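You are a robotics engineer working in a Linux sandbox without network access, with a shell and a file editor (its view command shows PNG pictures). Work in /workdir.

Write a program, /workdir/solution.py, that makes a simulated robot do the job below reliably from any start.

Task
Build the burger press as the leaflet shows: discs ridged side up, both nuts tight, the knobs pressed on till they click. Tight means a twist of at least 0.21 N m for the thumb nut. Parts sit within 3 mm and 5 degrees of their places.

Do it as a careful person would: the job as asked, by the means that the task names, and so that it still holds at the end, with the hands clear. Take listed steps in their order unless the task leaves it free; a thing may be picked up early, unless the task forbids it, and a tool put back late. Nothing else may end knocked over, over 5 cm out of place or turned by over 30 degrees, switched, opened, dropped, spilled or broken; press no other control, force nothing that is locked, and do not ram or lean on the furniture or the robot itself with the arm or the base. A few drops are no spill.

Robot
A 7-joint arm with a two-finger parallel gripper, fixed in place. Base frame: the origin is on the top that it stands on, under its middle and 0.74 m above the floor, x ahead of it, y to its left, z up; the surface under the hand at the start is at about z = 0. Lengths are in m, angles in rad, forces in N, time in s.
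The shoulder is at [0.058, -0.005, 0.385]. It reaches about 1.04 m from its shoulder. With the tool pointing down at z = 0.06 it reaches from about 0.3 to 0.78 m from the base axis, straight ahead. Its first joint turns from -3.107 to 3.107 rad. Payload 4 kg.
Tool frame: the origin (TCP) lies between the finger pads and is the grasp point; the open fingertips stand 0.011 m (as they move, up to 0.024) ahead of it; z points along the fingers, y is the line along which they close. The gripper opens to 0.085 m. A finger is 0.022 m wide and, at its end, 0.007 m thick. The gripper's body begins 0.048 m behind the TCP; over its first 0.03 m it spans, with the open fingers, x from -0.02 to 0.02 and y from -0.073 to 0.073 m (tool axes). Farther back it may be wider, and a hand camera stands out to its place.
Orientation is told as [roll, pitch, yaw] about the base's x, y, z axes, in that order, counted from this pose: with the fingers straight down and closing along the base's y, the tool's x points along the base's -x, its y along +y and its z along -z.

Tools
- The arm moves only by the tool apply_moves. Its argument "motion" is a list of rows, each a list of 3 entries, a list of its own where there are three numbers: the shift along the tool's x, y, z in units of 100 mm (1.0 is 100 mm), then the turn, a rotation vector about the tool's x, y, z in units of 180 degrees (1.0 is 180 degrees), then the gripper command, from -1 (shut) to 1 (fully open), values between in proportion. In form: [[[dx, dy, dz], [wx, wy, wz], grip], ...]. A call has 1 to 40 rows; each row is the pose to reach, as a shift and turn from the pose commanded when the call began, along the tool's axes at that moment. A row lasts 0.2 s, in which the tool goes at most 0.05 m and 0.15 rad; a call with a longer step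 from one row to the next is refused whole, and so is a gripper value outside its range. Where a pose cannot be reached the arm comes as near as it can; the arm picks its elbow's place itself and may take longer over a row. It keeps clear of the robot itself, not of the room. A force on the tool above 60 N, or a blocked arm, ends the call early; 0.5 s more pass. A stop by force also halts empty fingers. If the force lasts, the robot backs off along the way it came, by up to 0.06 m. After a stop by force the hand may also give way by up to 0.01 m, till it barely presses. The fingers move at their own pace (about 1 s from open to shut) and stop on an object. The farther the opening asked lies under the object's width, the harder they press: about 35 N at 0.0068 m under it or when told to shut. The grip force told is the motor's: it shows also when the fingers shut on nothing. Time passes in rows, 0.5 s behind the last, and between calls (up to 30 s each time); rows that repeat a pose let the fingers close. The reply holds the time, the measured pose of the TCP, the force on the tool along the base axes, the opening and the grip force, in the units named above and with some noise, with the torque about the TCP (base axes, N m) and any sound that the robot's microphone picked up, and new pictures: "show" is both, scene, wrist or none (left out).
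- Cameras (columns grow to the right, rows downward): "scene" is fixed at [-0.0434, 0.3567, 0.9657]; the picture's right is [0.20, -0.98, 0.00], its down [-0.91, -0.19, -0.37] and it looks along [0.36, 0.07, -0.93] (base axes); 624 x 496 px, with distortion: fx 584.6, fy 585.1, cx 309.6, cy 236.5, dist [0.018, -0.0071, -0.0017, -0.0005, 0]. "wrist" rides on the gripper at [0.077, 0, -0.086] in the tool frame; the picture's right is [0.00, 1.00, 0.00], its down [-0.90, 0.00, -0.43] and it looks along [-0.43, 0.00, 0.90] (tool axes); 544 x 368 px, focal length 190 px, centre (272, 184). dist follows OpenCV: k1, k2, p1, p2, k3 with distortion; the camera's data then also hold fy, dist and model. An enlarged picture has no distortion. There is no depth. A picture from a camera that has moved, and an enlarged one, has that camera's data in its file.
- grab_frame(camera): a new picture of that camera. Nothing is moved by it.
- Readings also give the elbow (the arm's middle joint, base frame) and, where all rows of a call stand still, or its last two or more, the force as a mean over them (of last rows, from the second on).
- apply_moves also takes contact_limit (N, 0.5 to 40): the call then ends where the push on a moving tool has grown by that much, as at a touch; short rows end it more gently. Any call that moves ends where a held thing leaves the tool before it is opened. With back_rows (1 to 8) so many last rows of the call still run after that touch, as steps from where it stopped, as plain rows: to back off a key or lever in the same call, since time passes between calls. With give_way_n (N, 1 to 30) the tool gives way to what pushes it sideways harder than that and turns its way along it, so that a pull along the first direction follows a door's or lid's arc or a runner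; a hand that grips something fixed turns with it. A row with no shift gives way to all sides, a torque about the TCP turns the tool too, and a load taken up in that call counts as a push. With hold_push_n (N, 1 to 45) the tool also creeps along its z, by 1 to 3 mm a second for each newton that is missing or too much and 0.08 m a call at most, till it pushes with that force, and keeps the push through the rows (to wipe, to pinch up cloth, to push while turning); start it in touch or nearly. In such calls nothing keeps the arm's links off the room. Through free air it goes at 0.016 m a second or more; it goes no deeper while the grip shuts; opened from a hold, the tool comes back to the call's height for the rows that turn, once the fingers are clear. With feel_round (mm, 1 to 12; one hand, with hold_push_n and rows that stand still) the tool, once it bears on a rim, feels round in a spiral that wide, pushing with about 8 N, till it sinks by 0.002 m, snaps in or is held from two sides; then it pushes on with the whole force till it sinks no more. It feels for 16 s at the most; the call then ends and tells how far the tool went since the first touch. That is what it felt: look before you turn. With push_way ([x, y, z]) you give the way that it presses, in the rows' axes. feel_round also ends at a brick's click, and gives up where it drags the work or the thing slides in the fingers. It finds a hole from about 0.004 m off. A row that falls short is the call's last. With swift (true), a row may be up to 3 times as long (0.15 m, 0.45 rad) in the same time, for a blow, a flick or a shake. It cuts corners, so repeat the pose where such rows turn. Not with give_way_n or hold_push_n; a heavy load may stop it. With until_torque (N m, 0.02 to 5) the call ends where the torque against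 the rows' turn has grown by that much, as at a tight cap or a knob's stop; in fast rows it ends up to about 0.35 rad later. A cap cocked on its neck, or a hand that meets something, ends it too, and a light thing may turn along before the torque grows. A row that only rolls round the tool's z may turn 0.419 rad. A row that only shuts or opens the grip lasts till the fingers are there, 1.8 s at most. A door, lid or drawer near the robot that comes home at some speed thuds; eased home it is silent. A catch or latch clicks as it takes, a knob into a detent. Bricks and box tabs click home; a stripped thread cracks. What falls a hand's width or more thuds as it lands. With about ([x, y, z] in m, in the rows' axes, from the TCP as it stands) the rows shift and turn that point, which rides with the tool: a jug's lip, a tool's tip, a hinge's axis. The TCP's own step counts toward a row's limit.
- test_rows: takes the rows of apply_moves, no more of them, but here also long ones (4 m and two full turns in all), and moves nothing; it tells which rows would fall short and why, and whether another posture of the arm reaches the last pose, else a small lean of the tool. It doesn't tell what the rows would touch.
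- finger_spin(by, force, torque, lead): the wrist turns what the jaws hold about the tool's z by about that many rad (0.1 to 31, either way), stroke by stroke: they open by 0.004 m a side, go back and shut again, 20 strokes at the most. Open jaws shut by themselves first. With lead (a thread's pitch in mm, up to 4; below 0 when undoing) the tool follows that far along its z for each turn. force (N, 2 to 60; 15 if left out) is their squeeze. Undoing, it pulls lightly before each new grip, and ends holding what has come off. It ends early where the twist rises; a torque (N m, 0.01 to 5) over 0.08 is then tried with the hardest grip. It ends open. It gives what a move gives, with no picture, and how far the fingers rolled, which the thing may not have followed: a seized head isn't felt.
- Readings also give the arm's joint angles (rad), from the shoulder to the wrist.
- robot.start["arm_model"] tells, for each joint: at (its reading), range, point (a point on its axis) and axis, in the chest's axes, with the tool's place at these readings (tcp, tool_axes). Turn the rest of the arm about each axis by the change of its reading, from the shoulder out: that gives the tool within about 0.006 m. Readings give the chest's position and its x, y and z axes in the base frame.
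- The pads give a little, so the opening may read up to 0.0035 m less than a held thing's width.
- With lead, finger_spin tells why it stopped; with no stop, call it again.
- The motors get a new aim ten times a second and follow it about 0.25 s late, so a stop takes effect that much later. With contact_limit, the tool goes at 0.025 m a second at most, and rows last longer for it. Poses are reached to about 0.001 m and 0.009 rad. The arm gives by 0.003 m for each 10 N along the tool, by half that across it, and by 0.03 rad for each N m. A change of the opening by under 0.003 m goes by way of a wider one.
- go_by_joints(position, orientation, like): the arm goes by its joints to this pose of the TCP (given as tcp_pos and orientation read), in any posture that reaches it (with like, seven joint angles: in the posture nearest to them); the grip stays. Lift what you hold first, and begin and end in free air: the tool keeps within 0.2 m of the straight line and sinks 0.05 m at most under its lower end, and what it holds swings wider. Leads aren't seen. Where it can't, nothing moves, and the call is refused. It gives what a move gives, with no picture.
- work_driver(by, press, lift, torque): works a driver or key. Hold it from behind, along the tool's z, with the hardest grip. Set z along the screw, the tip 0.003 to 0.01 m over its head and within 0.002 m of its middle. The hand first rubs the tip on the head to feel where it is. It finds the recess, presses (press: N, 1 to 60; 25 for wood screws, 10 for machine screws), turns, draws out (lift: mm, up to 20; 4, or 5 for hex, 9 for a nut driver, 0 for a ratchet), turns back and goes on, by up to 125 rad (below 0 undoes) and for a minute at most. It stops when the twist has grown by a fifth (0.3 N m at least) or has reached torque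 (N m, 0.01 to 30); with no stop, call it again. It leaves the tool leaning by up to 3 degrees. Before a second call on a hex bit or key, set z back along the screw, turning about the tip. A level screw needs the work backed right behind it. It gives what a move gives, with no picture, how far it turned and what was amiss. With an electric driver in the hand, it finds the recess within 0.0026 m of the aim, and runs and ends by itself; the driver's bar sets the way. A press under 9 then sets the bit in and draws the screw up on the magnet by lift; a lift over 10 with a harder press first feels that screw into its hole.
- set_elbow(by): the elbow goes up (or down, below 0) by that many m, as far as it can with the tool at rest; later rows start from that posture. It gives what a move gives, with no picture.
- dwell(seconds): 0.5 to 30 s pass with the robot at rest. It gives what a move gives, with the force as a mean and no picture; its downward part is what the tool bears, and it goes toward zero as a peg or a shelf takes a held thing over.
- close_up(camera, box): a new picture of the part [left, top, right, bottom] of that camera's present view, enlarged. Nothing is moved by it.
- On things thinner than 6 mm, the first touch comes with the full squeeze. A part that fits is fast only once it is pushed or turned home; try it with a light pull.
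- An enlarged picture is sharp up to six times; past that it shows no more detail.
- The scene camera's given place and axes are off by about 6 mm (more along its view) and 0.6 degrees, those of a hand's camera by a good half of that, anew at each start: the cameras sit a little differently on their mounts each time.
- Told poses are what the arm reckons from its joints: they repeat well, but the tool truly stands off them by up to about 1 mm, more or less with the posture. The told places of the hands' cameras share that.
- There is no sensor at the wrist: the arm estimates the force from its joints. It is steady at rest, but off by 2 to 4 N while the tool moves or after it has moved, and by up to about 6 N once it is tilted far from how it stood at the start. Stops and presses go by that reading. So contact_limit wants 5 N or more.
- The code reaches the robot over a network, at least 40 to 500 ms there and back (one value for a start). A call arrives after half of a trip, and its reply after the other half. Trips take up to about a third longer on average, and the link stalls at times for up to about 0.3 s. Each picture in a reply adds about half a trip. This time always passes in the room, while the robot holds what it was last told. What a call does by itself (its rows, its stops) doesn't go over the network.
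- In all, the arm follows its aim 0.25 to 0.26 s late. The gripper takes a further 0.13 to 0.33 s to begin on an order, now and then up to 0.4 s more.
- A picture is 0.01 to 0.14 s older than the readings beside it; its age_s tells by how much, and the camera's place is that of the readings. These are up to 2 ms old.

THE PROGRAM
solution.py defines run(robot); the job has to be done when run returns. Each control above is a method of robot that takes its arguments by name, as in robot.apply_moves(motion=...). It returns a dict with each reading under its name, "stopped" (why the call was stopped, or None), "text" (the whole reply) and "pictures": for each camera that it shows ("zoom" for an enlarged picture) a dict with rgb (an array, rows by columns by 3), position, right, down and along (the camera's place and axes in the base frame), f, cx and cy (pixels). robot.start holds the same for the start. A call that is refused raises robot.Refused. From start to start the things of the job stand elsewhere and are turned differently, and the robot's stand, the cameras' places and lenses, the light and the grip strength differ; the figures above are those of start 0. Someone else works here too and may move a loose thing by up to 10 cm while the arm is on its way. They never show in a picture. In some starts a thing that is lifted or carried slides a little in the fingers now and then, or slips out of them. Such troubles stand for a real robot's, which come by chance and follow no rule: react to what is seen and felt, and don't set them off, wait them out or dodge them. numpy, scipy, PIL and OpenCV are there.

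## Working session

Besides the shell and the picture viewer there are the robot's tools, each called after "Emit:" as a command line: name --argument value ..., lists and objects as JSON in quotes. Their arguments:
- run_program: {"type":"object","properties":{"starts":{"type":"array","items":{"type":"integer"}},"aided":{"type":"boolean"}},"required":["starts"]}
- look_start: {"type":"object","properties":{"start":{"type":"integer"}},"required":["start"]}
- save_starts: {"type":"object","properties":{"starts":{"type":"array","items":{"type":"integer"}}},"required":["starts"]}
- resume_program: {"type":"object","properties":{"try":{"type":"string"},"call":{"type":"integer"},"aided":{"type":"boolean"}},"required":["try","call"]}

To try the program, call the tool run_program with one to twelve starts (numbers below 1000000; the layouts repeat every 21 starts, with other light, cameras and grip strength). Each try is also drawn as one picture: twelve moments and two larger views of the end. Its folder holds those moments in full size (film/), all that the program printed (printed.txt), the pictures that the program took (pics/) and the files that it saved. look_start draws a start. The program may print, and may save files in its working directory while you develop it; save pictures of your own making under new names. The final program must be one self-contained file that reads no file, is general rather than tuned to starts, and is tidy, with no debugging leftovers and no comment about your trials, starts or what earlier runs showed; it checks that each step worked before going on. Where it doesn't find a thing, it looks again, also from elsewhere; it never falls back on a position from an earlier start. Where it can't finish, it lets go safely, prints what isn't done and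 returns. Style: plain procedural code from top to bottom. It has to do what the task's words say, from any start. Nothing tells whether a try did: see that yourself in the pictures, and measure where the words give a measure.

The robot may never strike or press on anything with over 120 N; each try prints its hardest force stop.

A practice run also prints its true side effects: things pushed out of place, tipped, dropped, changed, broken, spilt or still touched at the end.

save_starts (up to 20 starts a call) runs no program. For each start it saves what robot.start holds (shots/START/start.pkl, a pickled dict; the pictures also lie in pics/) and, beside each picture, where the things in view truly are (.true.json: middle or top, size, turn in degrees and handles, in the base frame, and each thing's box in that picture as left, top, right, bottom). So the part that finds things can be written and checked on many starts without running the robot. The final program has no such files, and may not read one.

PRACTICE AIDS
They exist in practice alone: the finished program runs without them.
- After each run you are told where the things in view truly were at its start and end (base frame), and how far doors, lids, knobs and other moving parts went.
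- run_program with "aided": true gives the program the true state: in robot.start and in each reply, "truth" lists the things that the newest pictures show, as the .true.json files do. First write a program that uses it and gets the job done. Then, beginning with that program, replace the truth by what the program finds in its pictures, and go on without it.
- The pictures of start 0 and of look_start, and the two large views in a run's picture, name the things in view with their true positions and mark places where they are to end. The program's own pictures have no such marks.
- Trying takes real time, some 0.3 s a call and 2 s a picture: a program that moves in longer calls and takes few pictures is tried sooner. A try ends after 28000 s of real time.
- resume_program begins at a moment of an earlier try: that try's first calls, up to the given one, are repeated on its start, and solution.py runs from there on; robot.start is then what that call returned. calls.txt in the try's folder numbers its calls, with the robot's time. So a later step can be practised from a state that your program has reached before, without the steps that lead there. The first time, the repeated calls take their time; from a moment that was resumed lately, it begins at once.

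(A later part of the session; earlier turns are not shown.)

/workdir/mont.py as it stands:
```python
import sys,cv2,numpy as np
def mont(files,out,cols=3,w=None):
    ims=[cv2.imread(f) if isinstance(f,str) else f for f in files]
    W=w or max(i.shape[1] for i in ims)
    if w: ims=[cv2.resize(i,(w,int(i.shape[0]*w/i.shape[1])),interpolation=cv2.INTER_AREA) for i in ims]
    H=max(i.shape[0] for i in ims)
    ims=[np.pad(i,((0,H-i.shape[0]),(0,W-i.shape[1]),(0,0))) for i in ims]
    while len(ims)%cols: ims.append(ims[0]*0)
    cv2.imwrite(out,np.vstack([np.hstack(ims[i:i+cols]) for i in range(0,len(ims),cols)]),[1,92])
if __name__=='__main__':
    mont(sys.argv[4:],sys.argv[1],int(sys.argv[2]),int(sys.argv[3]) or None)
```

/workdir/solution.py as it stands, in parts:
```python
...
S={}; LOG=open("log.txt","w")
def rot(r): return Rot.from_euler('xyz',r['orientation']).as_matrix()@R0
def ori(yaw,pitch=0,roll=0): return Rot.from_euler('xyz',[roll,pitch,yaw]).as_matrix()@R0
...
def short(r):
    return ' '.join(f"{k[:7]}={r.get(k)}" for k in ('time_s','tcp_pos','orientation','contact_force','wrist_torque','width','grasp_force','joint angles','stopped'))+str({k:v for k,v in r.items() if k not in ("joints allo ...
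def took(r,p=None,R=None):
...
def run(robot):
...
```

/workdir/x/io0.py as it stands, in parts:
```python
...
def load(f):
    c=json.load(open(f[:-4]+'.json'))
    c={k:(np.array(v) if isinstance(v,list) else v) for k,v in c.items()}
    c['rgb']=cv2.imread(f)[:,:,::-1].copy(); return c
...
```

```bash
cd /workdir
mkdir -p src; cat > src/p1_shapes.py <<'E'
"""Builds the burger press: discs, rings, punches, sleeves, bridge, thumb nuts, knobs."""
import cv2
import numpy as np
from scipy.optimize import least_squares
from scipy.spatial.transform import Rotation

MM = 0.001
EX, EY, EZ = np.eye(3)

# ---------------------------------------------------------------------------
# The parts. A profile is a list of (radius, height) in mm, turned about z.
# ---------------------------------------------------------------------------
PROFILES = {
    "disc": [(0, 5), (8.5, 5), (8.5, 0), (26.5, 0), (26.5, 9), (24.5, 11), (0, 11)],
    "ring": [(27.5, 0), (29.5, 0), (29.5, 36), (27.5, 36), (27.5, 0)],
    "punch": [(0, 0), (25, 0), (26.5, 1.5), (26.5, 8), (6, 8), (6, 87), (4, 89), (4, 99), (3, 100), (0, 100)],
    "sleeve": [(5.5, 2), (7, 0), (11, 0), (11, 48), (7, 48), (5.5, 46), (5.5, 2)],
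    "nut": [(4, 1), (5, 0), (9, 0), (9, 5), (14, 5), (14, 18), (5, 18), (4, 17), (4, 1)],
    "knob": [(0, 10), (4.3, 10), (4.3, 0), (10, 0), (10, 14), (17, 14), (17, 24), (12, 30), (0, 30)],
    "post": [(5, 16), (5, 74), (4, 75), (4, 100), (3, 102), (0, 102)],
    "boss": [(8, 16), (8, 18.5), (6.5, 20), (0, 20)],
}
PROFILES = {name: np.array(points) * MM for name, points in PROFILES.items()}
MOULD_X, POST_X = 42 * MM, 100 * MM
BASE_BOX = np.array([240, 100, 16]) * MM
BRIDGE_BOX = np.array([232, 34, 12]) * MM
BRIDGE_HOLES = [(-POST_X, 5.5 * MM), (-MOULD_X, 6.5 * MM), (MOULD_X, 6.5 * MM), (POST_X, 5.5 * MM)]

# What is known about the robot and the table; run() fills it.
state = {}


# ---------------------------------------------------------------------------
# Geometry. A pose is a 4 x 4 matrix.
# ---------------------------------------------------------------------------
def norm(v):
    return np.linalg.norm(v, axis=-1)


def unit(v):
    return v / np.maximum(norm(v), 1e-12)[..., None]


def turn(vector):
    return Rotation.from_rotvec(vector).as_matrix()


def turn_vector(matrix):
    return Rotation.from_matrix(matrix[:3, :3]).as_rotvec()


def angle_between(a, b):
    return np.arctan2(norm(np.cross(a, b)), a @ b)


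def swing(a, b):
    """The shortest turn from direction a to direction b."""
    axis = np.cross(a, b)
    return turn(unit(axis if norm(axis) > 1e-9 else EX) * angle_between(a, b))


def heading(angle):
    return np.array([np.cos(angle), np.sin(angle), 0.0])


def wrap(angle):
    return (angle + np.pi) % (2 * np.pi) - np.pi


def pose_of(position, axes=np.eye(3)):
    pose = np.eye(4)
    pose[:3, :3], pose[:3, 3] = axes, position
    return pose


def shifted(pose, shift):
    return pose_of(pose[:3, 3] + shift, pose[:3, :3])


def place(pose, points):
    return np.asarray(points) @ pose[:3, :3].T + pose[:3, 3]


def local(pose, points):
    return (np.asarray(points) - pose[:3, 3]) @ pose[:3, :3]


E
cat > src/p2_fit.py <<'E'
# ---------------------------------------------------------------------------
# Fitting a part's edges to pictures
# ---------------------------------------------------------------------------
def make_view(picture):
    """A picture with its camera, and a pyramid of it for edge searches."""
    axes = Rotation.from_matrix(np.column_stack([picture[k] for k in ("right", "down", "along")])).as_matrix()
    rgb = np.ascontiguousarray(picture["rgb"], dtype=np.uint8)
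    levels = [cv2.GaussianBlur(24 * np.sqrt(rgb.astype(np.float32) + 16), (0, 0), 0.7)]
    for _ in range(3):
        levels.append(cv2.pyrDown(levels[-1]))
    grain = [np.median(norm(level[2::3, ::3] - level[:-2:3, ::3])) / 2 for level in levels]
    return {"rgb": rgb, "levels": levels, "grain": grain, "told": pose_of(picture["position"], axes),
            "f": picture["f"], "centre": np.array([picture["cx"], picture["cy"]]) - 0.5, "opening": None}


def camera_of(view):
    return view["told"] @ state["camera_fix"]


def project(view, points):
    seen = local(camera_of(view), points)
    return view["centre"] + view["f"] * seen[..., :2] / np.maximum(seen[..., 2:], 1e-3)


def in_sight(view, points, margin=3):
    """Which points lie inside the picture and not behind the fingers."""
    pixels = project(view, points)
    size = np.array(view["rgb"].shape[1::-1])
    good = np.all((pixels > margin) & (pixels < size - 1 - margin), axis=-1)
    if view["opening"] is None:
        return good
    mount = MOUNT @ state["camera_fix"]
    eye = mount[:3, 3]
    ray = place(mount, local(camera_of(view), points)) - eye
    ray[np.abs(ray) < 1e-9] = 1e-9
    half, tip = view["opening"] / 2 + MM, fingertip(view["opening"]) + MM
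    for side in (-1, 1):
        for x, y, z in ((0.012, 0.012, tip), (0.02, 0.03, tip - 0.036)):
            a = (np.array([-x, side * half, -0.08]) - eye) / ray
            b = (np.array([x, side * (half + y), z]) - eye) / ray
            enter, leave = np.minimum(a, b).max(-1), np.maximum(a, b).min(-1)
            good &= ~((enter < leave) & (enter < 1) & (leave > 0))
    return good


def circle_edge(radius, height, spacing):
    count = int(np.clip(2 * np.pi * radius / spacing, 14, 70))
    angles = (np.arange(count) + 0.5) * 2 * np.pi / count
    c, s = np.cos(angles), np.sin(angles)
    return np.column_stack([radius * c, radius * s, np.full(count, height), -s, c, 0 * c])


def line_edge(a, b, spacing):
    count = max(1, int(norm(b - a) / spacing))
    points = a + np.outer((np.arange(count) + 0.5) / count, b - a)
    return np.hstack([points, np.tile(unit(b - a), (count, 1))])


def hidden_by(profile, points, eye):
    """Which points the turned body hides from the eye."""
    ray = unit(eye - points)
    rise = np.where(np.abs(ray[:, 2:]) < 1e-3, 1e-3, ray[:, 2:])
    slope = (ray[:, :2] / rise)[:, None]
    (r, z), (dr, dz) = profile[:-1].T, np.diff(profile, axis=0).T
    start = points[:, None, :2] + slope * (z - points[:, 2:])[..., None]
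    step = slope * dz[:, None]
    a = (step ** 2).sum(-1) - dr ** 2 + 1e-18
    b = (start * step).sum(-1) - r * dr
    root = b * b - a * ((start ** 2).sum(-1) - r ** 2)
    hidden = np.zeros(len(points), bool)
    for sign in (-1, 1):
        s = (sign * np.sqrt(np.abs(root)) - b) / a
        ahead = (z + s * dz - points[:, 2:]) / rise
        hidden |= ((root > 0) & (s > 0) & (s < 1) & (ahead > 0.5 * MM)).any(1)
    return hidden


def turned_edges(profile, eye, spacing):
    """Visible creases and outlines of a turned body, as rows of point and tangent."""
    edges = [circle_edge(r, z, spacing) for r, z in np.unique(profile, axis=0) if r > 0]
    bearing, distance = np.arctan2(eye[1], eye[0]), norm(eye[:2])
    for (r, low), (r_next, high) in zip(profile[:-1], profile[1:]):
        if r == r_next and high - low > 3 * MM and distance > r + 0.15 * abs(eye[2]):
            for sign in (-1, 1):
                foot = r * heading(bearing + sign * np.arccos(r / distance))
                edges.append(line_edge(foot + low * EZ, foot + high * EZ, spacing * norm(eye) / distance))
    edges = np.vstack(edges)
    return edges[~hidden_by(profile, edges[:, :3], eye)]


def box_edges(size, eye, spacing):
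    """Visible edges of a box that stands on the origin."""
    middle, axes, edges = EZ * size[2] / 2, np.diag(size / 2), []
    for i, j, k in ((0, 1, 2), (1, 2, 0), (2, 0, 1)):
        for a in (-1, 1):
            for b in (-1, 1):
                if a * (eye - middle)[j] > size[j] / 2 or b * (eye - middle)[k] > size[k] / 2:
                    centre = middle + a * axes[j] + b * axes[k]
                    edges.append(line_edge(centre - axes[i], centre + axes[i], spacing))
    return np.vstack(edges)


def model_edges(kind, eye):
    """The edges of a part that show from the eye, in the part's own axes."""
    if kind in PROFILES:
        return turned_edges(PROFILES[kind], eye, PROFILES[kind][:, 0].max() / 12 + 0.6 * MM)
    along = np.eye(6)[0]
    if kind == "bridge":
        face = BRIDGE_BOX[2] * (eye[2] > 0)
        holes = [circle_edge(r, face, 1.6 * MM) + x * along for x, r in BRIDGE_HOLES]
        return np.vstack(holes + [box_edges(BRIDGE_BOX, eye, 5 * MM)])
    edges = [turned_edges(PROFILES["post"], eye - x * EX, 1.5 * MM) + x * along for x in (-POST_X, POST_X)]
    edges += [turned_edges(PROFILES["boss"], eye - x * EX, 1.5 * MM) + x * along for x in (-MOULD_X, MOULD_X)]
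    return np.vstack(edges + [box_edges(BASE_BOX, eye, 7 * MM)])


def edge_matches(kind, pose, view, reach):
    """For each model point in sight, the picture's strongest edges across it within reach."""
    camera = camera_of(view)
    edges = model_edges(kind, local(pose, camera[:3, 3]))
    points, tangents = place(pose, edges[:, :3]), edges[:, 3:] @ pose[:3, :3].T
    good = in_sight(view, points)
    if good.sum() < max(12, 0.2 * len(good)):
        return None
    points, tangents = points[good], tangents[good]
    pixels = project(view, points)
    along = unit(project(view, points + 1e-4 * tangents) - pixels)
    across = along[:, ::-1] * [-1, 1]
    span = reach * view["f"] / np.median(local(camera, points)[:, 2])
    level = int(np.clip(np.ceil(np.log2(span / 10)), 0, 3))
    half = int(np.clip(span / 2 ** level, 3, 16)) + 2
    steps = np.arange(-half, half + 1)
    grid = pixels[:, None] / 2 ** level + steps[:, None] * across[:, None]
    lines = [cv2.remap(view["levels"][level], (grid + k * along[:, None]).astype(np.float32), None,
                       cv2.INTER_LINEAR, borderMode=cv2.BORDER_REPLICATE) for k in (-1.2, 0, 1.2)]
    mean = sum(lines) / 3
    slope = norm(mean[:, 2:] - mean[:, :-2]) / 2
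    left, top, right = slope[:, :-2], slope[:, 1:-1], slope[:, 2:]
    clean = np.maximum(top - norm(lines[2] - lines[0])[:, 2:-2] / 2, 0) * ((top > left) & (top >= right))
    floor = 1.0 + 1.2 * view["grain"][level]
    strength = clean ** 2 / (clean ** 2 + floor ** 2) * (0.75 + 0.25 * np.minimum(clean / 15, 1))
    offset = steps[2:-2] + np.clip(0.5 * (right - left) / np.maximum(2 * top - left - right, 1e-6), -0.5, 0.5)
    best = np.argsort(-strength, axis=1)[:, :4]
    pull = np.column_stack([((project(view, points + 1e-5 * axis) - pixels) * across).sum(1) for axis in np.eye(3)])
    return {"points": points, "pull": pull * 1e5 / 2 ** level, "share": good.mean(),
            "offset": np.take_along_axis(offset, best, 1), "strength": np.take_along_axis(strength, best, 1)}


def edge_scores(kind, pose, views):
    """Per picture, the share of the model's edges that it bears out; nan where the part is out of sight."""
    scores = []
    for view in views:
        found = edge_matches(kind, pose, view, MM)
        if found is None:
            scores.append(np.nan)
            continue
        blur = max(0.8, 0.25 * MM * np.median(norm(found["pull"])))
        scores.append((found["strength"] * np.exp(-0.5 * (found["offset"] / blur) ** 2)).max(1).mean())
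    return np.array(scores)


def freedom(shift, tilt, axes=np.eye(3)):
    """How far a fit may shift (m) and turn (rad) along the given axes."""
    basis = np.zeros((6, 6))
    basis[:3, :3], basis[3:, 3:] = axes * shift, axes * tilt
    return basis


def fit(kind, pose, views, basis, reach, tries=24):
    """Moves the pose within the freedom given till the model's edges lie on those of the pictures."""
    chance = np.random.default_rng(0)
    moved = np.zeros(6)
    for stage, reach in enumerate((reach, max(reach / 2.5, MM), MM, 0.7 * MM)):
        found = [m for m in (edge_matches(kind, pose, view, reach) for view in views) if m]
        if not found:
            break
        points, pull, offset, strength = (np.vstack([m[key] for m in found])
                                          for key in ("points", "pull", "offset", "strength"))
        middle = points.mean(0)
        lever = np.hstack([pull, np.cross(points - middle, pull)]) @ basis
        squares = (lever[:, :, None] * lever[:, None]).reshape(-1, 36)
        guesses = chance.normal(size=(tries if stage < 2 else 1, 6)) * (0.7, 0.3, 0, 0)[stage]
        guesses[0] = 0
        for blur in (2.5, 2, 1.6, 1.3, 1, 0.8, 0.8) if stage < 2 else (1.2, 1, 0.8):
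            miss = offset.T[:, None] - guesses @ lever.T
            weight = strength.T[:, None] / (1 + 0.25 * (miss / blur) ** 2) ** 3
            nearest = weight.argmax(0)[None]
            miss, weight = np.take_along_axis(miss, nearest, 0)[0], weight.max(0)
            stiff = 2 * blur ** 2
            left = (weight @ squares).reshape(-1, 6, 6) + stiff * np.eye(6)
            right = (weight * miss) @ lever - stiff * (guesses + moved)
            guesses = guesses + np.linalg.solve(left, right[..., None])[..., 0]
        best = guesses[np.argmax(weight.sum(1) - 0.5 * ((guesses + moved) ** 2).sum(1))]
        moved += best
        shift, spin = np.split(basis @ best, 2)
        pose = pose_of(middle + shift, turn(spin)) @ shifted(pose, -middle)
    return pose


E
cat > x/t_cal.py <<'E'
import sys,pickle,time; sys.path.insert(0,'x'); sys.path.insert(0,'.')
exec(open('src/p1_shapes.py').read()+open('src/p2_fit.py').read())
from mont import mont
np.set_printoptions(precision=2,suppress=True,linewidth=200)
def draw(v,kind,pose,size=300,pad=1.3,ctr=None,half=None):
    e=model_edges(kind,local(pose,camera_of(v)[:3,3])); P=place(pose,e[:,:3]); u=project(v,P)
    c=(u.max(0)+u.min(0))/2 if ctr is None else project(v,ctr); h=half or max(np.ptp(u,axis=0).max()/2*pad,12); k=size/2/h
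    M=np.array([[k,0,size/2-k*c[0]],[0,k,size/2-k*c[1]]])
    im=cv2.warpAffine(v['rgb'][:,:,::-1],M,(size,size),flags=cv2.INTER_CUBIC)
    for p in u[in_sight(v,P)]@M[:,:2].T+M[:,2]: cv2.circle(im,(int(p[0]*16),int(p[1]*16)),10,(255,0,255),-1,cv2.LINE_AA,4)
    return im
R0=np.diag([-1.,1,-1]); th=np.radians(25.5)
MOUNT=pose_of([.077,0,-.086],np.array([[0,1,0],[-np.cos(th),0,-np.sin(th)],[-np.sin(th),0,np.cos(th)]]).T)
if __name__=='__main__':
 ims=[]
 for s in (10,11):
  t,log=pickle.load(open(f'runs/009_start{s}/log.pkl','rb'))
  state['camera_fix']=np.eye(4)
  B=pose_of(np.array(t['centre'])*[1,1,0],turn(EZ*np.radians(t['yaw'])))
  obs=[];V=[]
  for i,l in enumerate(log):
    v=make_view(l[-1]); V.append(v); v['alt']=pose_of(l[-2]['tcp_pos'],Rotation.from_euler('xyz',l[-2]['orientation']).as_matrix()@R0)@MOUNT
    v['alt'][:3,:3]=v['told'][:3,:3]; v['cam']=v['told']
    t0=time.time(); P=fit('base',B,[v],freedom(.004,.005),.01); sc=edge_scores('base',P,[v]); ss=[]
    for j,(k,x,z) in enumerate((('post',-.1,.102),('boss',-.042,.02),('boss',.042,.02),('post',.1,.102))):
        Q=P@pose_of([x,0,0])
        if not in_sight(v,place(Q,[0,0,z]),25): continue
        PROFILES['tip']=PROFILES['post'][-2:]; PROFILES['cap']=PROFILES['boss'][-2:]
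        Q=fit(k,Q,[v],freedom([.0007,.0007,0],0),.002)
        k={'post':'tip','boss':'cap'}[k]
        Q=fit(k,Q,[v],freedom([.0003,.0003,0],0),.001); q=edge_scores(k,Q,[v])[0]; ss.append(q)
        if q>.55: obs.append((i,j,project(v,place(Q,[0,0,z]))))
    if i in(1,4,11): ims.append(draw(v,'base',P,400,ctr=place(P,[.1*np.sign(local(P,l[0])[0]),0,.06]),half=110))
  for src in ('cam','alt','mir'):
    for v in V:
        v['told']=v[src] if src!='mir' else shifted(v['cam'],v['cam'][:3,3]-v['alt'][:3,3])
    def res(x):
        state['camera_fix']=pose_of(x[:3],turn(x[3:6])); X=x[6:].reshape(4,3)
        return np.concatenate([(project(V[i],X[j])-u)/V[i]['f']*local(camera_of(V[i]),X[j])[2]*1e3 for i,j,u in obs])
    o=least_squares(res,np.r_[np.zeros(6),place(B,[[-.1,0,.102],[-.042,0,.02],[.042,0,.02],[.1,0,.102]]).ravel()],loss='soft_l1',f_scale=.2,x_scale=1e-3)
    print(s,src,len(obs),'med mm',np.median(np.abs(o.fun)).round(3),np.percentile(np.abs(o.fun),90).round(3),o.x[:6]*1e3,local(B,o.x[6:].reshape(4,3)).ravel()*1e3)
 mont(ims,'v/a.jpg',3)
E
python3 x/t_cal.py
```

```text
10 cam 15 med mm 0.047 0.182 [ 0.59 -1.2  -9.98 -4.18 -6.87  3.66] [-100.67    0.92  101.95  -42.34   -0.03   25.37   44.29   -1.02   20.     99.46   -0.24  101.71]
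10 alt 15 med mm 0.04 0.151 [ 0.52 -0.77 -7.65 -3.96 -5.79  4.82] [-99.92   0.89 102.04 -36.38   4.8    9.97  19.77 -40.22  20.    99.66  -0.41 101.82]
10 mir 15 med mm 0.066 0.199 [  0.54  -1.61 -12.14  -4.06  -7.53   2.54] [-101.42    0.99  101.78  -42.08    0.76   22.46   40.22   -1.23   20.     99.19   -0.14  101.5 ]
11 cam 11 med mm 0.036 0.14 [ -1.5    4.3   -0.28   5.63  12.34 -15.02] [-101.14   -0.47  104.12  -35.44  -28.22  -29.08   42.32   -0.27   18.18   98.18    1.8   104.01]
11 alt 11 med mm 0.021 0.126 [ -0.99   2.32   1.33  -1.4    9.65 -12.27] [-100.47   -0.56  101.69  -42.31    8.02   38.46   81.07  -64.05  -89.31   99.22    1.5   101.57]
11 mir 11 med mm 0.049 0.215 [ -2.11   6.51  -1.93  13.02  15.79 -18.27] [-101.75   -0.42  106.91  -33.81  -38.45  -52.26   -8.55   81.28  162.29   97.09    2.07  106.83]
```

View /workdir/v/a.jpg

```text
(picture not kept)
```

```bash
cd /workdir; cat > x/t_cal2.py <<'E'
exec(open('x/t_cal.py').read().split("if __name__")[0])
PROFILES['post']=np.array([(5,16),(5,76),(4,77.5),(4,100),(3,102),(0,102)])*MM
def circ(v,P,x,r,z,rs):
    best=None
    for rr in rs:
        PROFILES['c']=np.array([(rr,z),(0,z)])
        Q=fit('c',P@pose_of([x,0,0]),[v],freedom([.001,.001,0],0),.003,8); q=edge_scores('c',Q,[v])[0]
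        if best is None or q>best[0]: best=(q,rr,Q)
    return best
ims=[]
for s in (10,11):
  t,log=pickle.load(open(f'runs/009_start{s}/log.pkl','rb'))
  state['camera_fix']=np.eye(4)
  B=pose_of(np.array(t['centre'])*[1,1,0],turn(EZ*np.radians(t['yaw'])))
  obs=[];V=[];rr={0:[],1:[]}
  for i,l in enumerate(log):
    v=make_view(l[-1]); V.append(v); v['alt']=pose_of(l[-2]['tcp_pos'],Rotation.from_euler('xyz',l[-2]['orientation']).as_matrix()@R0)@MOUNT
    v['alt'][:3,:3]=v['told'][:3,:3]; v['cam']=v['told']
    P=fit('base',B,[v],freedom(.004,.005),.01)
    for j,(x,z,rs) in enumerate(((-.1,.102,[2.6,2.8,3,3.2]),(-.042,.02,[6,6.25,6.5,6.75,7]),(.042,.02,[6,6.25,6.5,6.75,7]),(.1,.102,[2.6,2.8,3,3.2]))):
        if not in_sight(v,place(P,[x,0,z]),16): continue
        q,r,Q=circ(v,P,x,0,z,np.array(rs)*MM)
        if q>.6: obs.append((i,j,project(v,place(Q,[0,0,z])))); rr[j in(1,2)].append(r*1e3)
        if i in (1,5) and j in(1,2): ims.append(draw(v,'base',P,300,ctr=place(P,[x,0,z]),half=30))
    if i in(1,): ims.append(draw(v,'base',P,300,ctr=place(P,[.1*np.sign(local(P,l[0])[0]),0,.088]),half=45))
  print(np.mean(rr[0]),np.mean(rr[1]))
  for src in ('cam','alt'):
    for v in V: v['told']=v[src]
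    def res(x):
        state['camera_fix']=pose_of(x[:3],turn(x[3:6])); X=place(B@pose_of(x[6:9],turn(EZ*x[9])),[[-.1-x[10],0,.102],[-.042-x[11],0,.02+x[12]],[.042+x[11],0,.02+x[12]],[.1+x[10],0,.102]])
        return np.concatenate([(project(V[i],X[j])-u)/V[i]['f']*local(camera_of(V[i]),X[j])[2]*1e3 for i,j,u in obs]+[[x[8]*500]])
    o=least_squares(res,np.zeros(13),loss='soft_l1',f_scale=.2,x_scale=1e-3)
    print(s,src,len(obs),'med mm',np.median(np.abs(o.fun)).round(3),np.percentile(np.abs(o.fun),90).round(3),o.x*1e3)
mont(ims,'v/a.jpg',6)
E
python3 x/t_cal2.py
```

```text
3.0000000000000004 7.0
10 cam 33 med mm 0.088 0.18 [  0.61  -1.28 -10.14  -4.96  -6.69   4.38  -0.61   0.38  -0.04  -6.02   0.05  -0.96   4.97]
10 alt 33 med mm 0.086 0.187 [ 0.62 -0.9  -8.02 -4.3  -6.12  5.68 -0.15  0.27 -0.13 -6.62 -0.11 -1.    4.89]
2.9846153846153842 7.0
11 cam 33 med mm 0.091 0.222 [-0.26  2.23  0.28 -0.53  5.08 -9.5  -1.58  0.71 -0.23  9.54  0.09 -0.97  4.96]
11 alt 33 med mm 0.112 0.251 [-0.1   2.69  0.74  1.21  4.39 -9.08 -0.73  0.55 -0.37  8.25 -0.04 -0.93  4.6 ]
```

View /workdir/v/a.jpg

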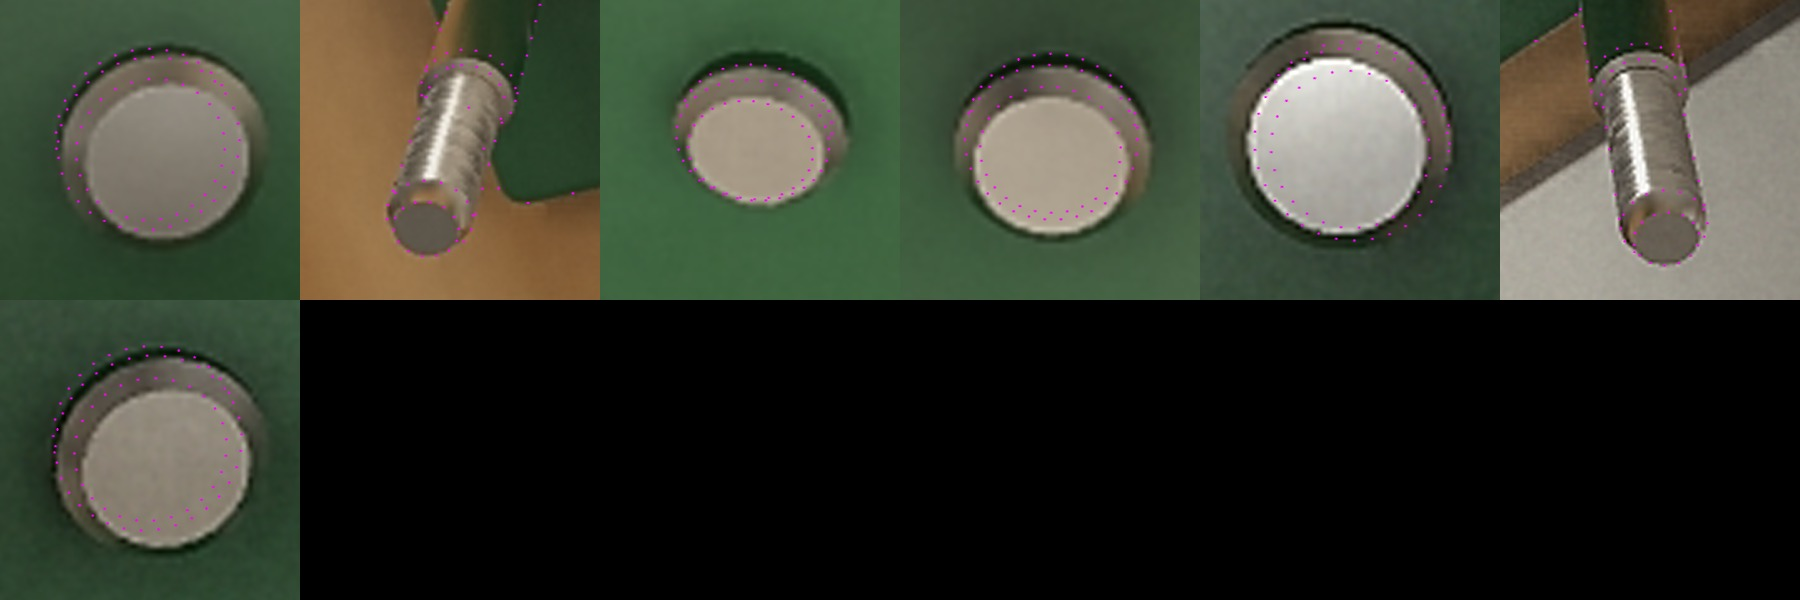

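```bash
cd /workdir
python3 - <<'E'
s=open('src/p1_shapes.py').read()
s=s.replace('''[(5, 16), (5, 74), (4, 75), (4, 100), (3, 102), (0, 102)]''','[(5, 20), (5, 77.5), (4, 79), (4, 100), (3, 102), (0, 102)]')
s=s.replace('[(8, 16), (8, 18.5), (6.5, 20), (0, 20)]','[(9, 20), (9, 23), (7, 25), (0, 25)]').replace('42 * MM','41 * MM').replace('[240, 100, 16]','[240, 100, 20]')
s=s.replace("# What is known",'''# ---------------------------------------------------------------------------
# The robot
# ---------------------------------------------------------------------------
SHOULDER = np.array([0.06, 0.0, 0.385])
UPPER_ARM, FOREARM, HAND = 0.4208, 0.3144, 0.3095
PICTURE, FOCUS = np.array([544, 368]), 190.2
MOUNT = np.array([[0, -0.902585, -0.430511, 0.077], [1, 0, 0, 0], [0, -0.430511, 0.902585, -0.086], [0, 0, 0, 1]])
FULL_OPEN = 0.085

# What is known''')
open('src/p1_shapes.py','w').write(s)
E
cat > src/p3_motion.py <<'E'
# ---------------------------------------------------------------------------
# Reach and free room
# ---------------------------------------------------------------------------
def fingertip(opening):
    """How far the fingertips stand ahead of the TCP."""
    link = 0.057
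    return 0.024 - link + np.sqrt(link ** 2 - (opening / 2 - 0.0062) ** 2)


def hand_balls(opening):
    """The hand as balls (x, y, z, radius) in the tool's axes; the fingertips' corners come first."""
    tip, half = fingertip(opening), opening / 2
    balls = [(x, side * (half + y), tip - back, 0) for back in (0, 0.011, 0.022, 0.034)
             for side in (-1, 1) for x in (-0.011, 0, 0.011) for y in (0, 0.0075 + back / 4)]
    for side in (-1, 1):
        root, knuckle = np.array([half + 0.016, tip - 0.048]), np.array([0.04 + 0.52 * half, -0.07])
        for y, z in np.linspace(root, knuckle, 4):
            balls += [(x, side * y, z, 0.012) for x in (-0.008, 0.008)]
        balls += [(0, side * 0.045, -0.085, 0.018), (0.064, side * 0.03, -0.153, 0.018)]
        balls += [(-0.05, side * 0.012, z, 0.015) for z in (-0.096, -0.113)]
    balls += [(0.08, 0, -0.099, 0.022), (0.064, 0, -0.153, 0.018), (0, 0, -0.09, 0.04), (0, 0, -0.12, 0.04)]
    balls += [(0, 0, z, 0.048) for z in (-0.16, -0.2, -0.24, -0.28)] + [(0, 0, -HAND, 0.065)]
    return np.array(balls)


def part_points(kind):
    """Points that span a part, in its own axes."""
    if kind == "bridge":
        return np.array([(x, y, z) for x in np.linspace(-0.5, 0.5, 17) for y in (-0.5, 0.5) for z in (0, 1)]) * BRIDGE_BOX
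    return np.array([r * heading(a) + z * EZ for r, z in PROFILES[kind] for a in np.arange(12) * np.pi / 6])


def part_middle(kind, pose):
    return place(pose, EZ * part_points(kind)[:, 2].max() / 2)


def solids_of(kind, pose):
    """Solids round a part: (pose, three half sizes) is a box, (pose, radius and half height) a cylinder."""
    if kind in ("base", "bridge"):
        half = (BASE_BOX if kind == "base" else BRIDGE_BOX) / 2
        solids = [(EZ * half[2], half)]
        if kind == "base":
            solids += [([x, 0, POST_TOP / 2], [0.006, POST_TOP / 2]) for x in (-POST_X, POST_X)]
    else:
        radius, height = PROFILES[kind].max(0)
        solids = [(EZ * height / 2, [0.007 if kind == "punch" else radius, height / 2])]
        if kind == "punch":
            solids.append((EZ * 0.004, [radius, 0.004]))
    return [(pose @ pose_of(middle), np.array(half)) for middle, half in solids]


def robot_solids():
    """The robot's own stand, column and mast."""
    return [(pose_of([0.012, 0.043, 0.103]), np.array([0.103, 0.178, 0.02])),
            (pose_of([0, 0, 0.05]), np.array([0.1, 0.05])),
            (pose_of([0.06, 0, 0.28]), np.array([0.055, 0.16])),
            (pose_of([-0.054, 0.19, 0.5]), np.array([0.045, 0.4]))]


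def obstacles(without=()):
    """Everything known but the table top and the things named."""
    solids = robot_solids() + state["room"]
    for thing in state["things"]:
        if not any(thing is other for other in without):
            solids += solids_of(thing["kind"], thing["pose"])
    return solids


def distance_to(solids, points):
    """The distance of each point from the nearest solid; below zero inside one."""
    flat = points.reshape(-1, 3)
    nearest = np.full(len(flat), 1.0)
    for pose, half in solids:
        x, y, z = np.abs(local(pose, flat)).T
        over = np.array([x, y, z] if len(half) == 3 else [np.hypot(x, y), z]) - half[:, None]
        outside = np.sqrt((np.maximum(over, 0) ** 2).sum(0))
        nearest = np.minimum(nearest, outside + np.minimum(over.max(0), 0))
    return nearest.reshape(points.shape[:-1])


def carried_balls():
    """The hand as it now is, with what it holds."""
    balls = hand_balls(state["opening"])
    if state["held"] is None:
        return balls
    points = place(state["held"]["pose"], part_points(state["held"]["kind"]))
    return np.vstack([balls, np.column_stack([points, np.zeros(len(points))])])


def spread(poses, balls):
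    poses = np.asarray(poses)
    return balls[:, :3] @ poses[:, :3, :3].transpose(0, 2, 1) + poses[:, None, :3, 3]


def clearance(poses, balls, solids):
    return (distance_to(solids, spread(poses, balls)) - balls[:, 3]).min(1)


def lowest(poses, balls):
    return (spread(poses, balls)[..., 2] - balls[:, 3]).min(1)


def wrist_of(poses):
    """Where the wrist is, seen from the shoulder."""
    return poses[..., :3, 3] - HAND * poses[..., :3, 2] - SHOULDER


def in_reach(poses, slack=0.0):
    """Which poses the elbow and the wrist's bend allow."""
    poses = np.asarray(poses)
    wrist = wrist_of(poses)
    span, way = norm(wrist), unit(wrist)
    cosine = np.clip((span ** 2 + FOREARM ** 2 - UPPER_ARM ** 2) / (2 * span * FOREARM), -1, 1)[..., None]
    forearm = cosine * way - np.sqrt(1 - cosine ** 2) * unit(EZ - way * way[..., 2:])
    bend = np.arccos(np.clip((forearm * poses[..., :3, 2]).sum(-1), -1, 1))
    return ((span > 0.265 - slack) & (span < 0.716 + slack) & (bend < 1.9 + 8 * slack)
            & (norm(wrist[..., :2]) > 0.16 - slack))


def bearing_and_twist(pose):
    """Which way the arm points, and how far the hand is turned from having its camera outward."""
    wrist = wrist_of(pose)
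    x, z = pose[..., :3, 0], pose[..., :3, 2]
    level = x + z * (x[..., 2:] / (1 - z[..., 2:]))
    bearing = np.arctan2(wrist[..., 1], wrist[..., 0])
    return bearing, wrap(np.arctan2(level[..., 1], level[..., 0]) - bearing)


def hand_axes(yaw, pointing=-EZ):
    """Tool axes with the camera on the side of yaw and the fingers along pointing."""
    return swing(-EZ, pointing) @ np.column_stack([heading(yaw), heading(yaw - np.pi / 2), -EZ])


def leaning(bearing, angle):
    return np.sin(angle) * heading(bearing) - np.cos(angle) * EZ


def sweep(start, goal):
    """Poses from start to goal that keep the wrist within its reach and its turning range."""
    (bearing_a, twist_a), (bearing_b, twist_b) = bearing_and_twist(start), bearing_and_twist(goal)
    wound = state["joints"][4] + state["joints"][6]
    if abs(twist_a) > 2.5:
        twist_a = wound + wrap(twist_a - wound)
    yaw_a, yaw_b = bearing_a + twist_a, bearing_b + twist_b
    count = int(max(norm(goal[:3, 3] - start[:3, 3]) / 0.025, abs(yaw_b - yaw_a) / 0.15,
                    angle_between(start[:3, 2], goal[:3, 2]) / 0.1)) + 2
    spans = norm(wrist_of(np.array([start, goal])))
    near, far = min(0.285, spans.min()), max(0.7, spans.max())
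    poses = []
    for s in np.linspace(0, 1, count):
        blend = (1 - s) * start + s * goal
        pose = pose_of(blend[:3, 3], hand_axes(yaw_a + s * (yaw_b - yaw_a), unit(blend[:3, 2])))
        wrist = wrist_of(pose)
        out = norm(wrist[:2])
        limits = np.sqrt(np.maximum(np.array([near, far]) ** 2 - wrist[2] ** 2, 0.16 ** 2))
        poses.append(shifted(pose, unit(wrist * [1, 1, 0]) * (np.clip(out, *limits) - out)))
    return poses


def find_route(goal):
    """The lowest clear way to a pose, or None."""
    start, balls, solids = state["tool"], carried_balls(), obstacles()
    for rise in (None, 0, 0.03, 0.06, 0.1, 0.15, 0.2, 0.28):
        corners = [start, goal]
        if rise is not None:
            top = max(start[2, 3], goal[2, 3]) + rise
            corners[1:1] = [shifted(pose, EZ * (top - pose[2, 3])) for pose in corners]
        poses = np.array([start] + [pose for a, b in zip(corners, corners[1:]) for pose in sweep(a, b)[1:]])
        if not in_reach(poses[2:], 0.012).all():
            continue
        room = np.minimum(clearance(poses, balls, solids), lowest(poses, balls) - 0.04)
        needed = np.minimum.reduce([room[end] - 0.003 + 0.2 * norm((poses - poses[end])[:, :2, 3]) for end in (0, -1)])
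        if np.all(room >= np.minimum(needed, 0.025)):
            return list(poses[1:])
    return None


# ---------------------------------------------------------------------------
# Moving
# ---------------------------------------------------------------------------
def note(reply):
    """Keeps the readings of a reply."""
    axes = Rotation.from_euler("xyz", reply["orientation"]).as_matrix() @ np.diag([-1.0, 1.0, -1.0])
    state.update(tool=pose_of(reply["tcp_pos"], axes), opening=reply["width"], joints=reply["joint angles"],
                 force=np.array(reply.get("mean force") or reply["contact_force"]), reply=reply)
    return reply


def row_to(pose):
    step = np.linalg.inv(state["tool"]) @ pose
    return [(step[:3, 3] * 10).tolist(), (turn_vector(step) / np.pi).tolist(), state["grip"]]


def paced(poses, stride):
    """The way through the poses, cut into rows that start and end gently."""
    poses = [state["tool"]] + list(poses)
    turns = [turn_vector(b[:3, :3] @ a[:3, :3].T) for a, b in zip(poses, poses[1:])]
    shifts = np.diff([pose[:3, 3] for pose in poses], axis=0)
    lengths = np.maximum(np.maximum(norm(shifts) / stride, norm(np.array(turns)) / 0.135), 1e-6)
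    ends = np.cumsum(lengths)
    marks = [ends[-1]]
    if ends[-1] > 1:
        marks = list(np.linspace(0.45, ends[-1] - 0.35, int(ends[-1] - 0.8) + 2)) + marks
    rows = []
    for mark in marks:
        i = min(np.searchsorted(ends, mark), len(ends) - 1)
        s = 1 - (ends[i] - mark) / lengths[i]
        rows.append(pose_of(poses[i][:3, 3] + s * shifts[i], turn(s * turns[i]) @ poses[i][:3, :3]))
    return rows


def follow(poses, stride=0.045, **options):
    """Goes through the poses; tells whether the last was reached."""
    rows = paced(poses, stride)
    for first in range(0, len(rows), 40):
        batch = rows[first:first + 40]
        reply = note(state["robot"].apply_moves(motion=[row_to(pose) for pose in batch], **options))
        miss = np.linalg.inv(state["tool"]) @ batch[-1]
        if reply["stopped"] or norm(miss[:3, 3]) > 0.006 or norm(turn_vector(miss)) > 0.04:
            return False
    return True


def shift_by(shift, stride=0.045, **options):
    return follow([shifted(state["tool"], shift)], stride, **options)


def arm_can_follow(poses):
    keep = np.unique(np.linspace(0, len(poses) - 1, min(len(poses), 38)).astype(int).tolist() + [max(len(poses) - 2, 0)])
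    return "fall short" not in state["robot"].test_rows(motion=[row_to(poses[i]) for i in keep])["text"]


def travel(goal, then=()):
    """Goes to a pose by a clear way, provided that the arm could go on through the poses of then."""
    route = find_route(goal)
    return route is not None and arm_can_follow(route + list(then)) and follow(route)


def set_opening(opening):
    state["grip"] = float(np.clip(2 * opening / FULL_OPEN - 1, -1, 1))
    note(state["robot"].apply_moves(motion=[row_to(state["tool"])]))


# ---------------------------------------------------------------------------
# Taking pictures
# ---------------------------------------------------------------------------
def wrist_view(picture):
    """A view from the hand's camera, placed by the tool's readings."""
    view = make_view(picture)
    state["tool"] = pose_of(state["tool"][:3, 3], view["told"][:3, :3] @ MOUNT[:3, :3].T)
    view.update(told=state["tool"] @ MOUNT, opening=state["opening"])
    return view


def close_up(corner, size):
    box = [int(v) for v in (*corner, *(corner + size))]
    return state["robot"].close_up(camera="wrist", box=box)["pictures"]["zoom"]


def snap(points, margin):
    """An enlarged picture that takes in the points, with a margin in metres."""
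    seen = local(state["tool"] @ MOUNT @ state["camera_fix"], np.atleast_2d(points))
    scale = FOCUS / np.maximum(seen[:, 2:], 0.03)
    low, high = ((seen[:, :2] - margin) * scale).min(0), ((seen[:, :2] + margin) * scale).max(0)
    size = np.ceil(PICTURE * np.clip(((high - low) / PICTURE).max(), 1 / 6, 1))
    return wrist_view(close_up(np.clip(np.round((PICTURE + low + high - size) / 2), 0, PICTURE - size), size))


def wide_view():
    """All that the hand's camera sees past the fingers, joined from six enlarged pictures."""
    size = PICTURE // 3 + 2
    tiles = [close_up(np.array([left, top]), size) for top in (0, size[1] - 3)
             for left in (0, (PICTURE[0] - size[0]) // 2, PICTURE[0] - size[0])]
    first = tiles[0]
    whole = np.zeros((2 * PICTURE[1] - 16, 3 * PICTURE[0] - 20, 3), np.uint8)
    for tile in tiles:
        k = first["f"] / tile["f"]
        move = np.array([[k, 0, first["cx"] - k * tile["cx"]], [0, k, first["cy"] - k * tile["cy"]]])
        cv2.warpAffine(np.ascontiguousarray(tile["rgb"], dtype=np.uint8), move, whole.shape[1::-1], whole,
                       cv2.INTER_LINEAR, cv2.BORDER_TRANSPARENT)
    return wrist_view(dict(first, rgb=whole))


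def go_to_see(point, distance, earlier=(), without=()):
    """Takes the camera to a clear view of the point, from another side than the earlier views."""
    bearing = np.arctan2(point[1] - SHOULDER[1], point[0] - SHOULDER[0])
    sides = [(-leaning(bearing + a, slant), k * distance, 2 * abs(slant - 0.5) + 2 * (k - 1))
             for a in np.arange(12) * np.pi / 6 for slant in (0.3, 0.5, 0.7, 0.9) for k in (1, 1.3, 1.7)]
    ways, distances, side_costs = (np.array(column) for column in zip(*sides))
    eyes = point + ways * distances[:, None]
    for view in earlier:
        apart = np.arccos(np.clip(ways @ unit(view["told"][:3, 3] - point), -1, 1))
        side_costs += 8 * np.maximum(0.7 - apart, 0)
    sight_lines = point + ways[:, None] * np.linspace(0.02, distance, 24)[:, None]
    side_costs += 120 * np.maximum(0.02 - distance_to(obstacles(without), sight_lines).min(1), 0)
    poses, costs = [], []
    for lean in (-0.6, -0.3, 0, 0.3, 0.6, 0.9):
        for twist in (-1.6, -0.8, 0, 0.8, 1.6):
            axes = hand_axes(bearing + twist, leaning(bearing, lean))
            seen = -ways @ axes @ MOUNT[:3, :3]
            across, down = (seen[:, :2] / np.maximum(seen[:, 2:], 0.01)).T
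            turning = norm(turn_vector(axes @ state["tool"][:3, :3].T))
            for i in np.flatnonzero((np.abs(across) < 0.7) & (down > -0.55) & (down < 0.02)):
                poses.append(pose_of(eyes[i] - axes @ MOUNT[:3, 3], axes))
                costs.append(side_costs[i] + 0.5 * turning + 0.3 * abs(twist) + 0.5 * abs(lean)
                             + 2 * norm(poses[-1][:3, 3] - state["tool"][:3, 3]))
    poses = np.array(poses)[np.argsort(costs)]
    poses = poses[in_reach(poses, -0.01)][:250]
    if len(poses):
        balls = carried_balls()
        poses = poses[(clearance(poses, balls, obstacles()) > 0.025) & (lowest(poses, balls) > 0.065)]
    return any(travel(pose) for pose in poses[:40:4])


def overview(bearing, lean, out=0.35, height=0.56):
    """A wide view from high above the table, or None if the arm cannot get there."""
    position = SHOULDER * [1, 1, 0] + out * heading(bearing) + height * EZ
    if not travel(pose_of(position, hand_axes(bearing, leaning(bearing, lean)))):
        return None
    return wide_view()


def work_bearing():
    """The bearing of the spot that the scene camera looks at."""
    scene = state["robot"].start["pictures"]["scene"]
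    eye, along = np.array(scene["position"]), np.array(scene["along"])
    spot = eye - along * eye[2] / along[2] - SHOULDER
    return np.arctan2(spot[1], spot[0])


E
sed -i 's/^MOULD_X, POST_X = .*/MOULD_X, POST_X, POST_TOP = 41 * MM, 100 * MM, 102 * MM/' src/p1_shapes.py
cat > x/dbg.py <<'E'

import pickle, time
LOG=open('log.txt','w')
def log(*a):
    with np.printoptions(precision=4,suppress=True,linewidth=250): print(*a,file=LOG,flush=True)
class Spy:
    def __init__(s,r): s.r=r; s.start=r.start; s.Refused=r.Refused; s.n=0; s.truth={}; s.pics=0
    def __getattr__(s,name):
        def call(**kw):
            s.n+=1
            try: r=getattr(s.r,name)(**kw)
            except s.Refused as e: log(f'[{s.n}]',name,'REFUSED',e); raise
            o={k:v for k,v in kw.items() if k!='motion'}
            if 'truth' in r: s.last=r['truth']
            for t in r.get('truth',[]) if r['pictures'] else []: s.truth[(t['name'],tuple(t['centre']))]=t
            if 'tcp_pos' in r:
                extra=[l for l in r['text'].split('\n') if not l.startswith(('time_s','tcp_pos','orient','contact_f','wrist_t','width','grasp_f','joint','elbow','chest','mean force'))]
                log(f'[{s.n}]',name[:6],len(kw.get('motion',[])),o or '',f"t={r['time_s']} p={r['tcp_pos']} o={r['orientation']} F={r['contact_force']} T={r['wrist_torque']} w={r['width']} g={r['grasp_force']} q={np.round(r['joint angles'],1).tolist()}".replace(', ',','),*extra)
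            elif name=='test_rows':
                if 'every' not in r['text']: log(f'[{s.n}] test',r['text'][-200:])
            return r
        return call
VIEWS=[]
_wv=wrist_view
def wrist_view(p):
    v=_wv(p); v['id']=len(VIEWS); VIEWS.append(1)
    cv2.imwrite(f"w{v['id']:03d}.png",v['rgb'][:,:,::-1])
    pickle.dump(dict({k:x for k,x in v.items() if k not in('rgb','levels')},fix=state['camera_fix'],call=state['robot'].n,truth=state['robot'].__dict__.get('last')),open(f"w{v['id']:03d}.pkl",'wb'))
    return v
E
cat > x/e5.py <<'E'
NAMES={'ridged disc':'disc','mould ring':'ring','press punch':'punch','spacer sleeve':'sleeve','thumb nut':'nut','punch knob':'knob','press bridge':'bridge','press base':'base'}
def run(robot):
    robot=Spy(robot)
    state.update(robot=robot,camera_fix=np.eye(4),room=[],things=[],held=None,grip=1.0)
    note(robot.start)
    shift_by(EZ*(0.4-state['tool'][2,3]))
    b=work_bearing(); sgn=np.sign(bearing_and_twist(state['tool'])[0]-b)
    wide=[]
    for da,lean in ((0.75,0.3),(0.25,0.1),(-0.25,0.1),(-0.75,0.3)):
        v=overview(b+sgn*da,lean); log('overview',v is not None)
        if v: wide.append(v['id'])
    T=list(robot.truth.values())
    for t in T:
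        c=np.array(t['centre']); R=turn(EZ*np.radians(t['yaw']))
        if t['name'] in NAMES: state['things'].append(dict(kind=NAMES[t['name']],pose=pose_of(c-EZ*t['size'][2]/2,R),t=t))
        if t['name']=='pump stand': state['room'].append((pose_of(c+R[:,1]*0.03,R),np.array([.05,.07,.05])))
        if t['name']=='press leaflet':
            state['room'].append((pose_of(c,R@turn(EX*0.96))@pose_of([0,0,-.1]),np.array([.21,.165,.1])))
            state['room'].append((pose_of(c+R[:,1]*0.63,R),np.array([3,.5,3])))
    out=[]
    for th in sorted(state['things'],key=lambda t:sgn*np.arctan2(t['pose'][1,3],t['pose'][0,3]-.06)):
        c=np.array(th['t']['centre']); big=th['kind'] in('base','bridge'); vs=[]
        for i in range(3 if th['kind']=='base' else 2):
            t0=time.process_time()
            ok=go_to_see(c,0.28 if big else 0.23,vs,[th]); log('see',th['kind'],c,ok,time.process_time()-t0)
            if ok: vs.append(snap(place(th['pose'],part_points('bridge')*([1,3,8] if th['kind']=='base' else 1)),0.02) if big else snap(c,0.06))
        out.append((th['kind'],th['t'],[v['id'] for v in vs]))
    pickle.dump((wide,T,out),open('log.pkl','wb'))
E
cat src/p[123]*.py x/dbg.py x/e5.py > solution.py
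```

```text
(no output)
```

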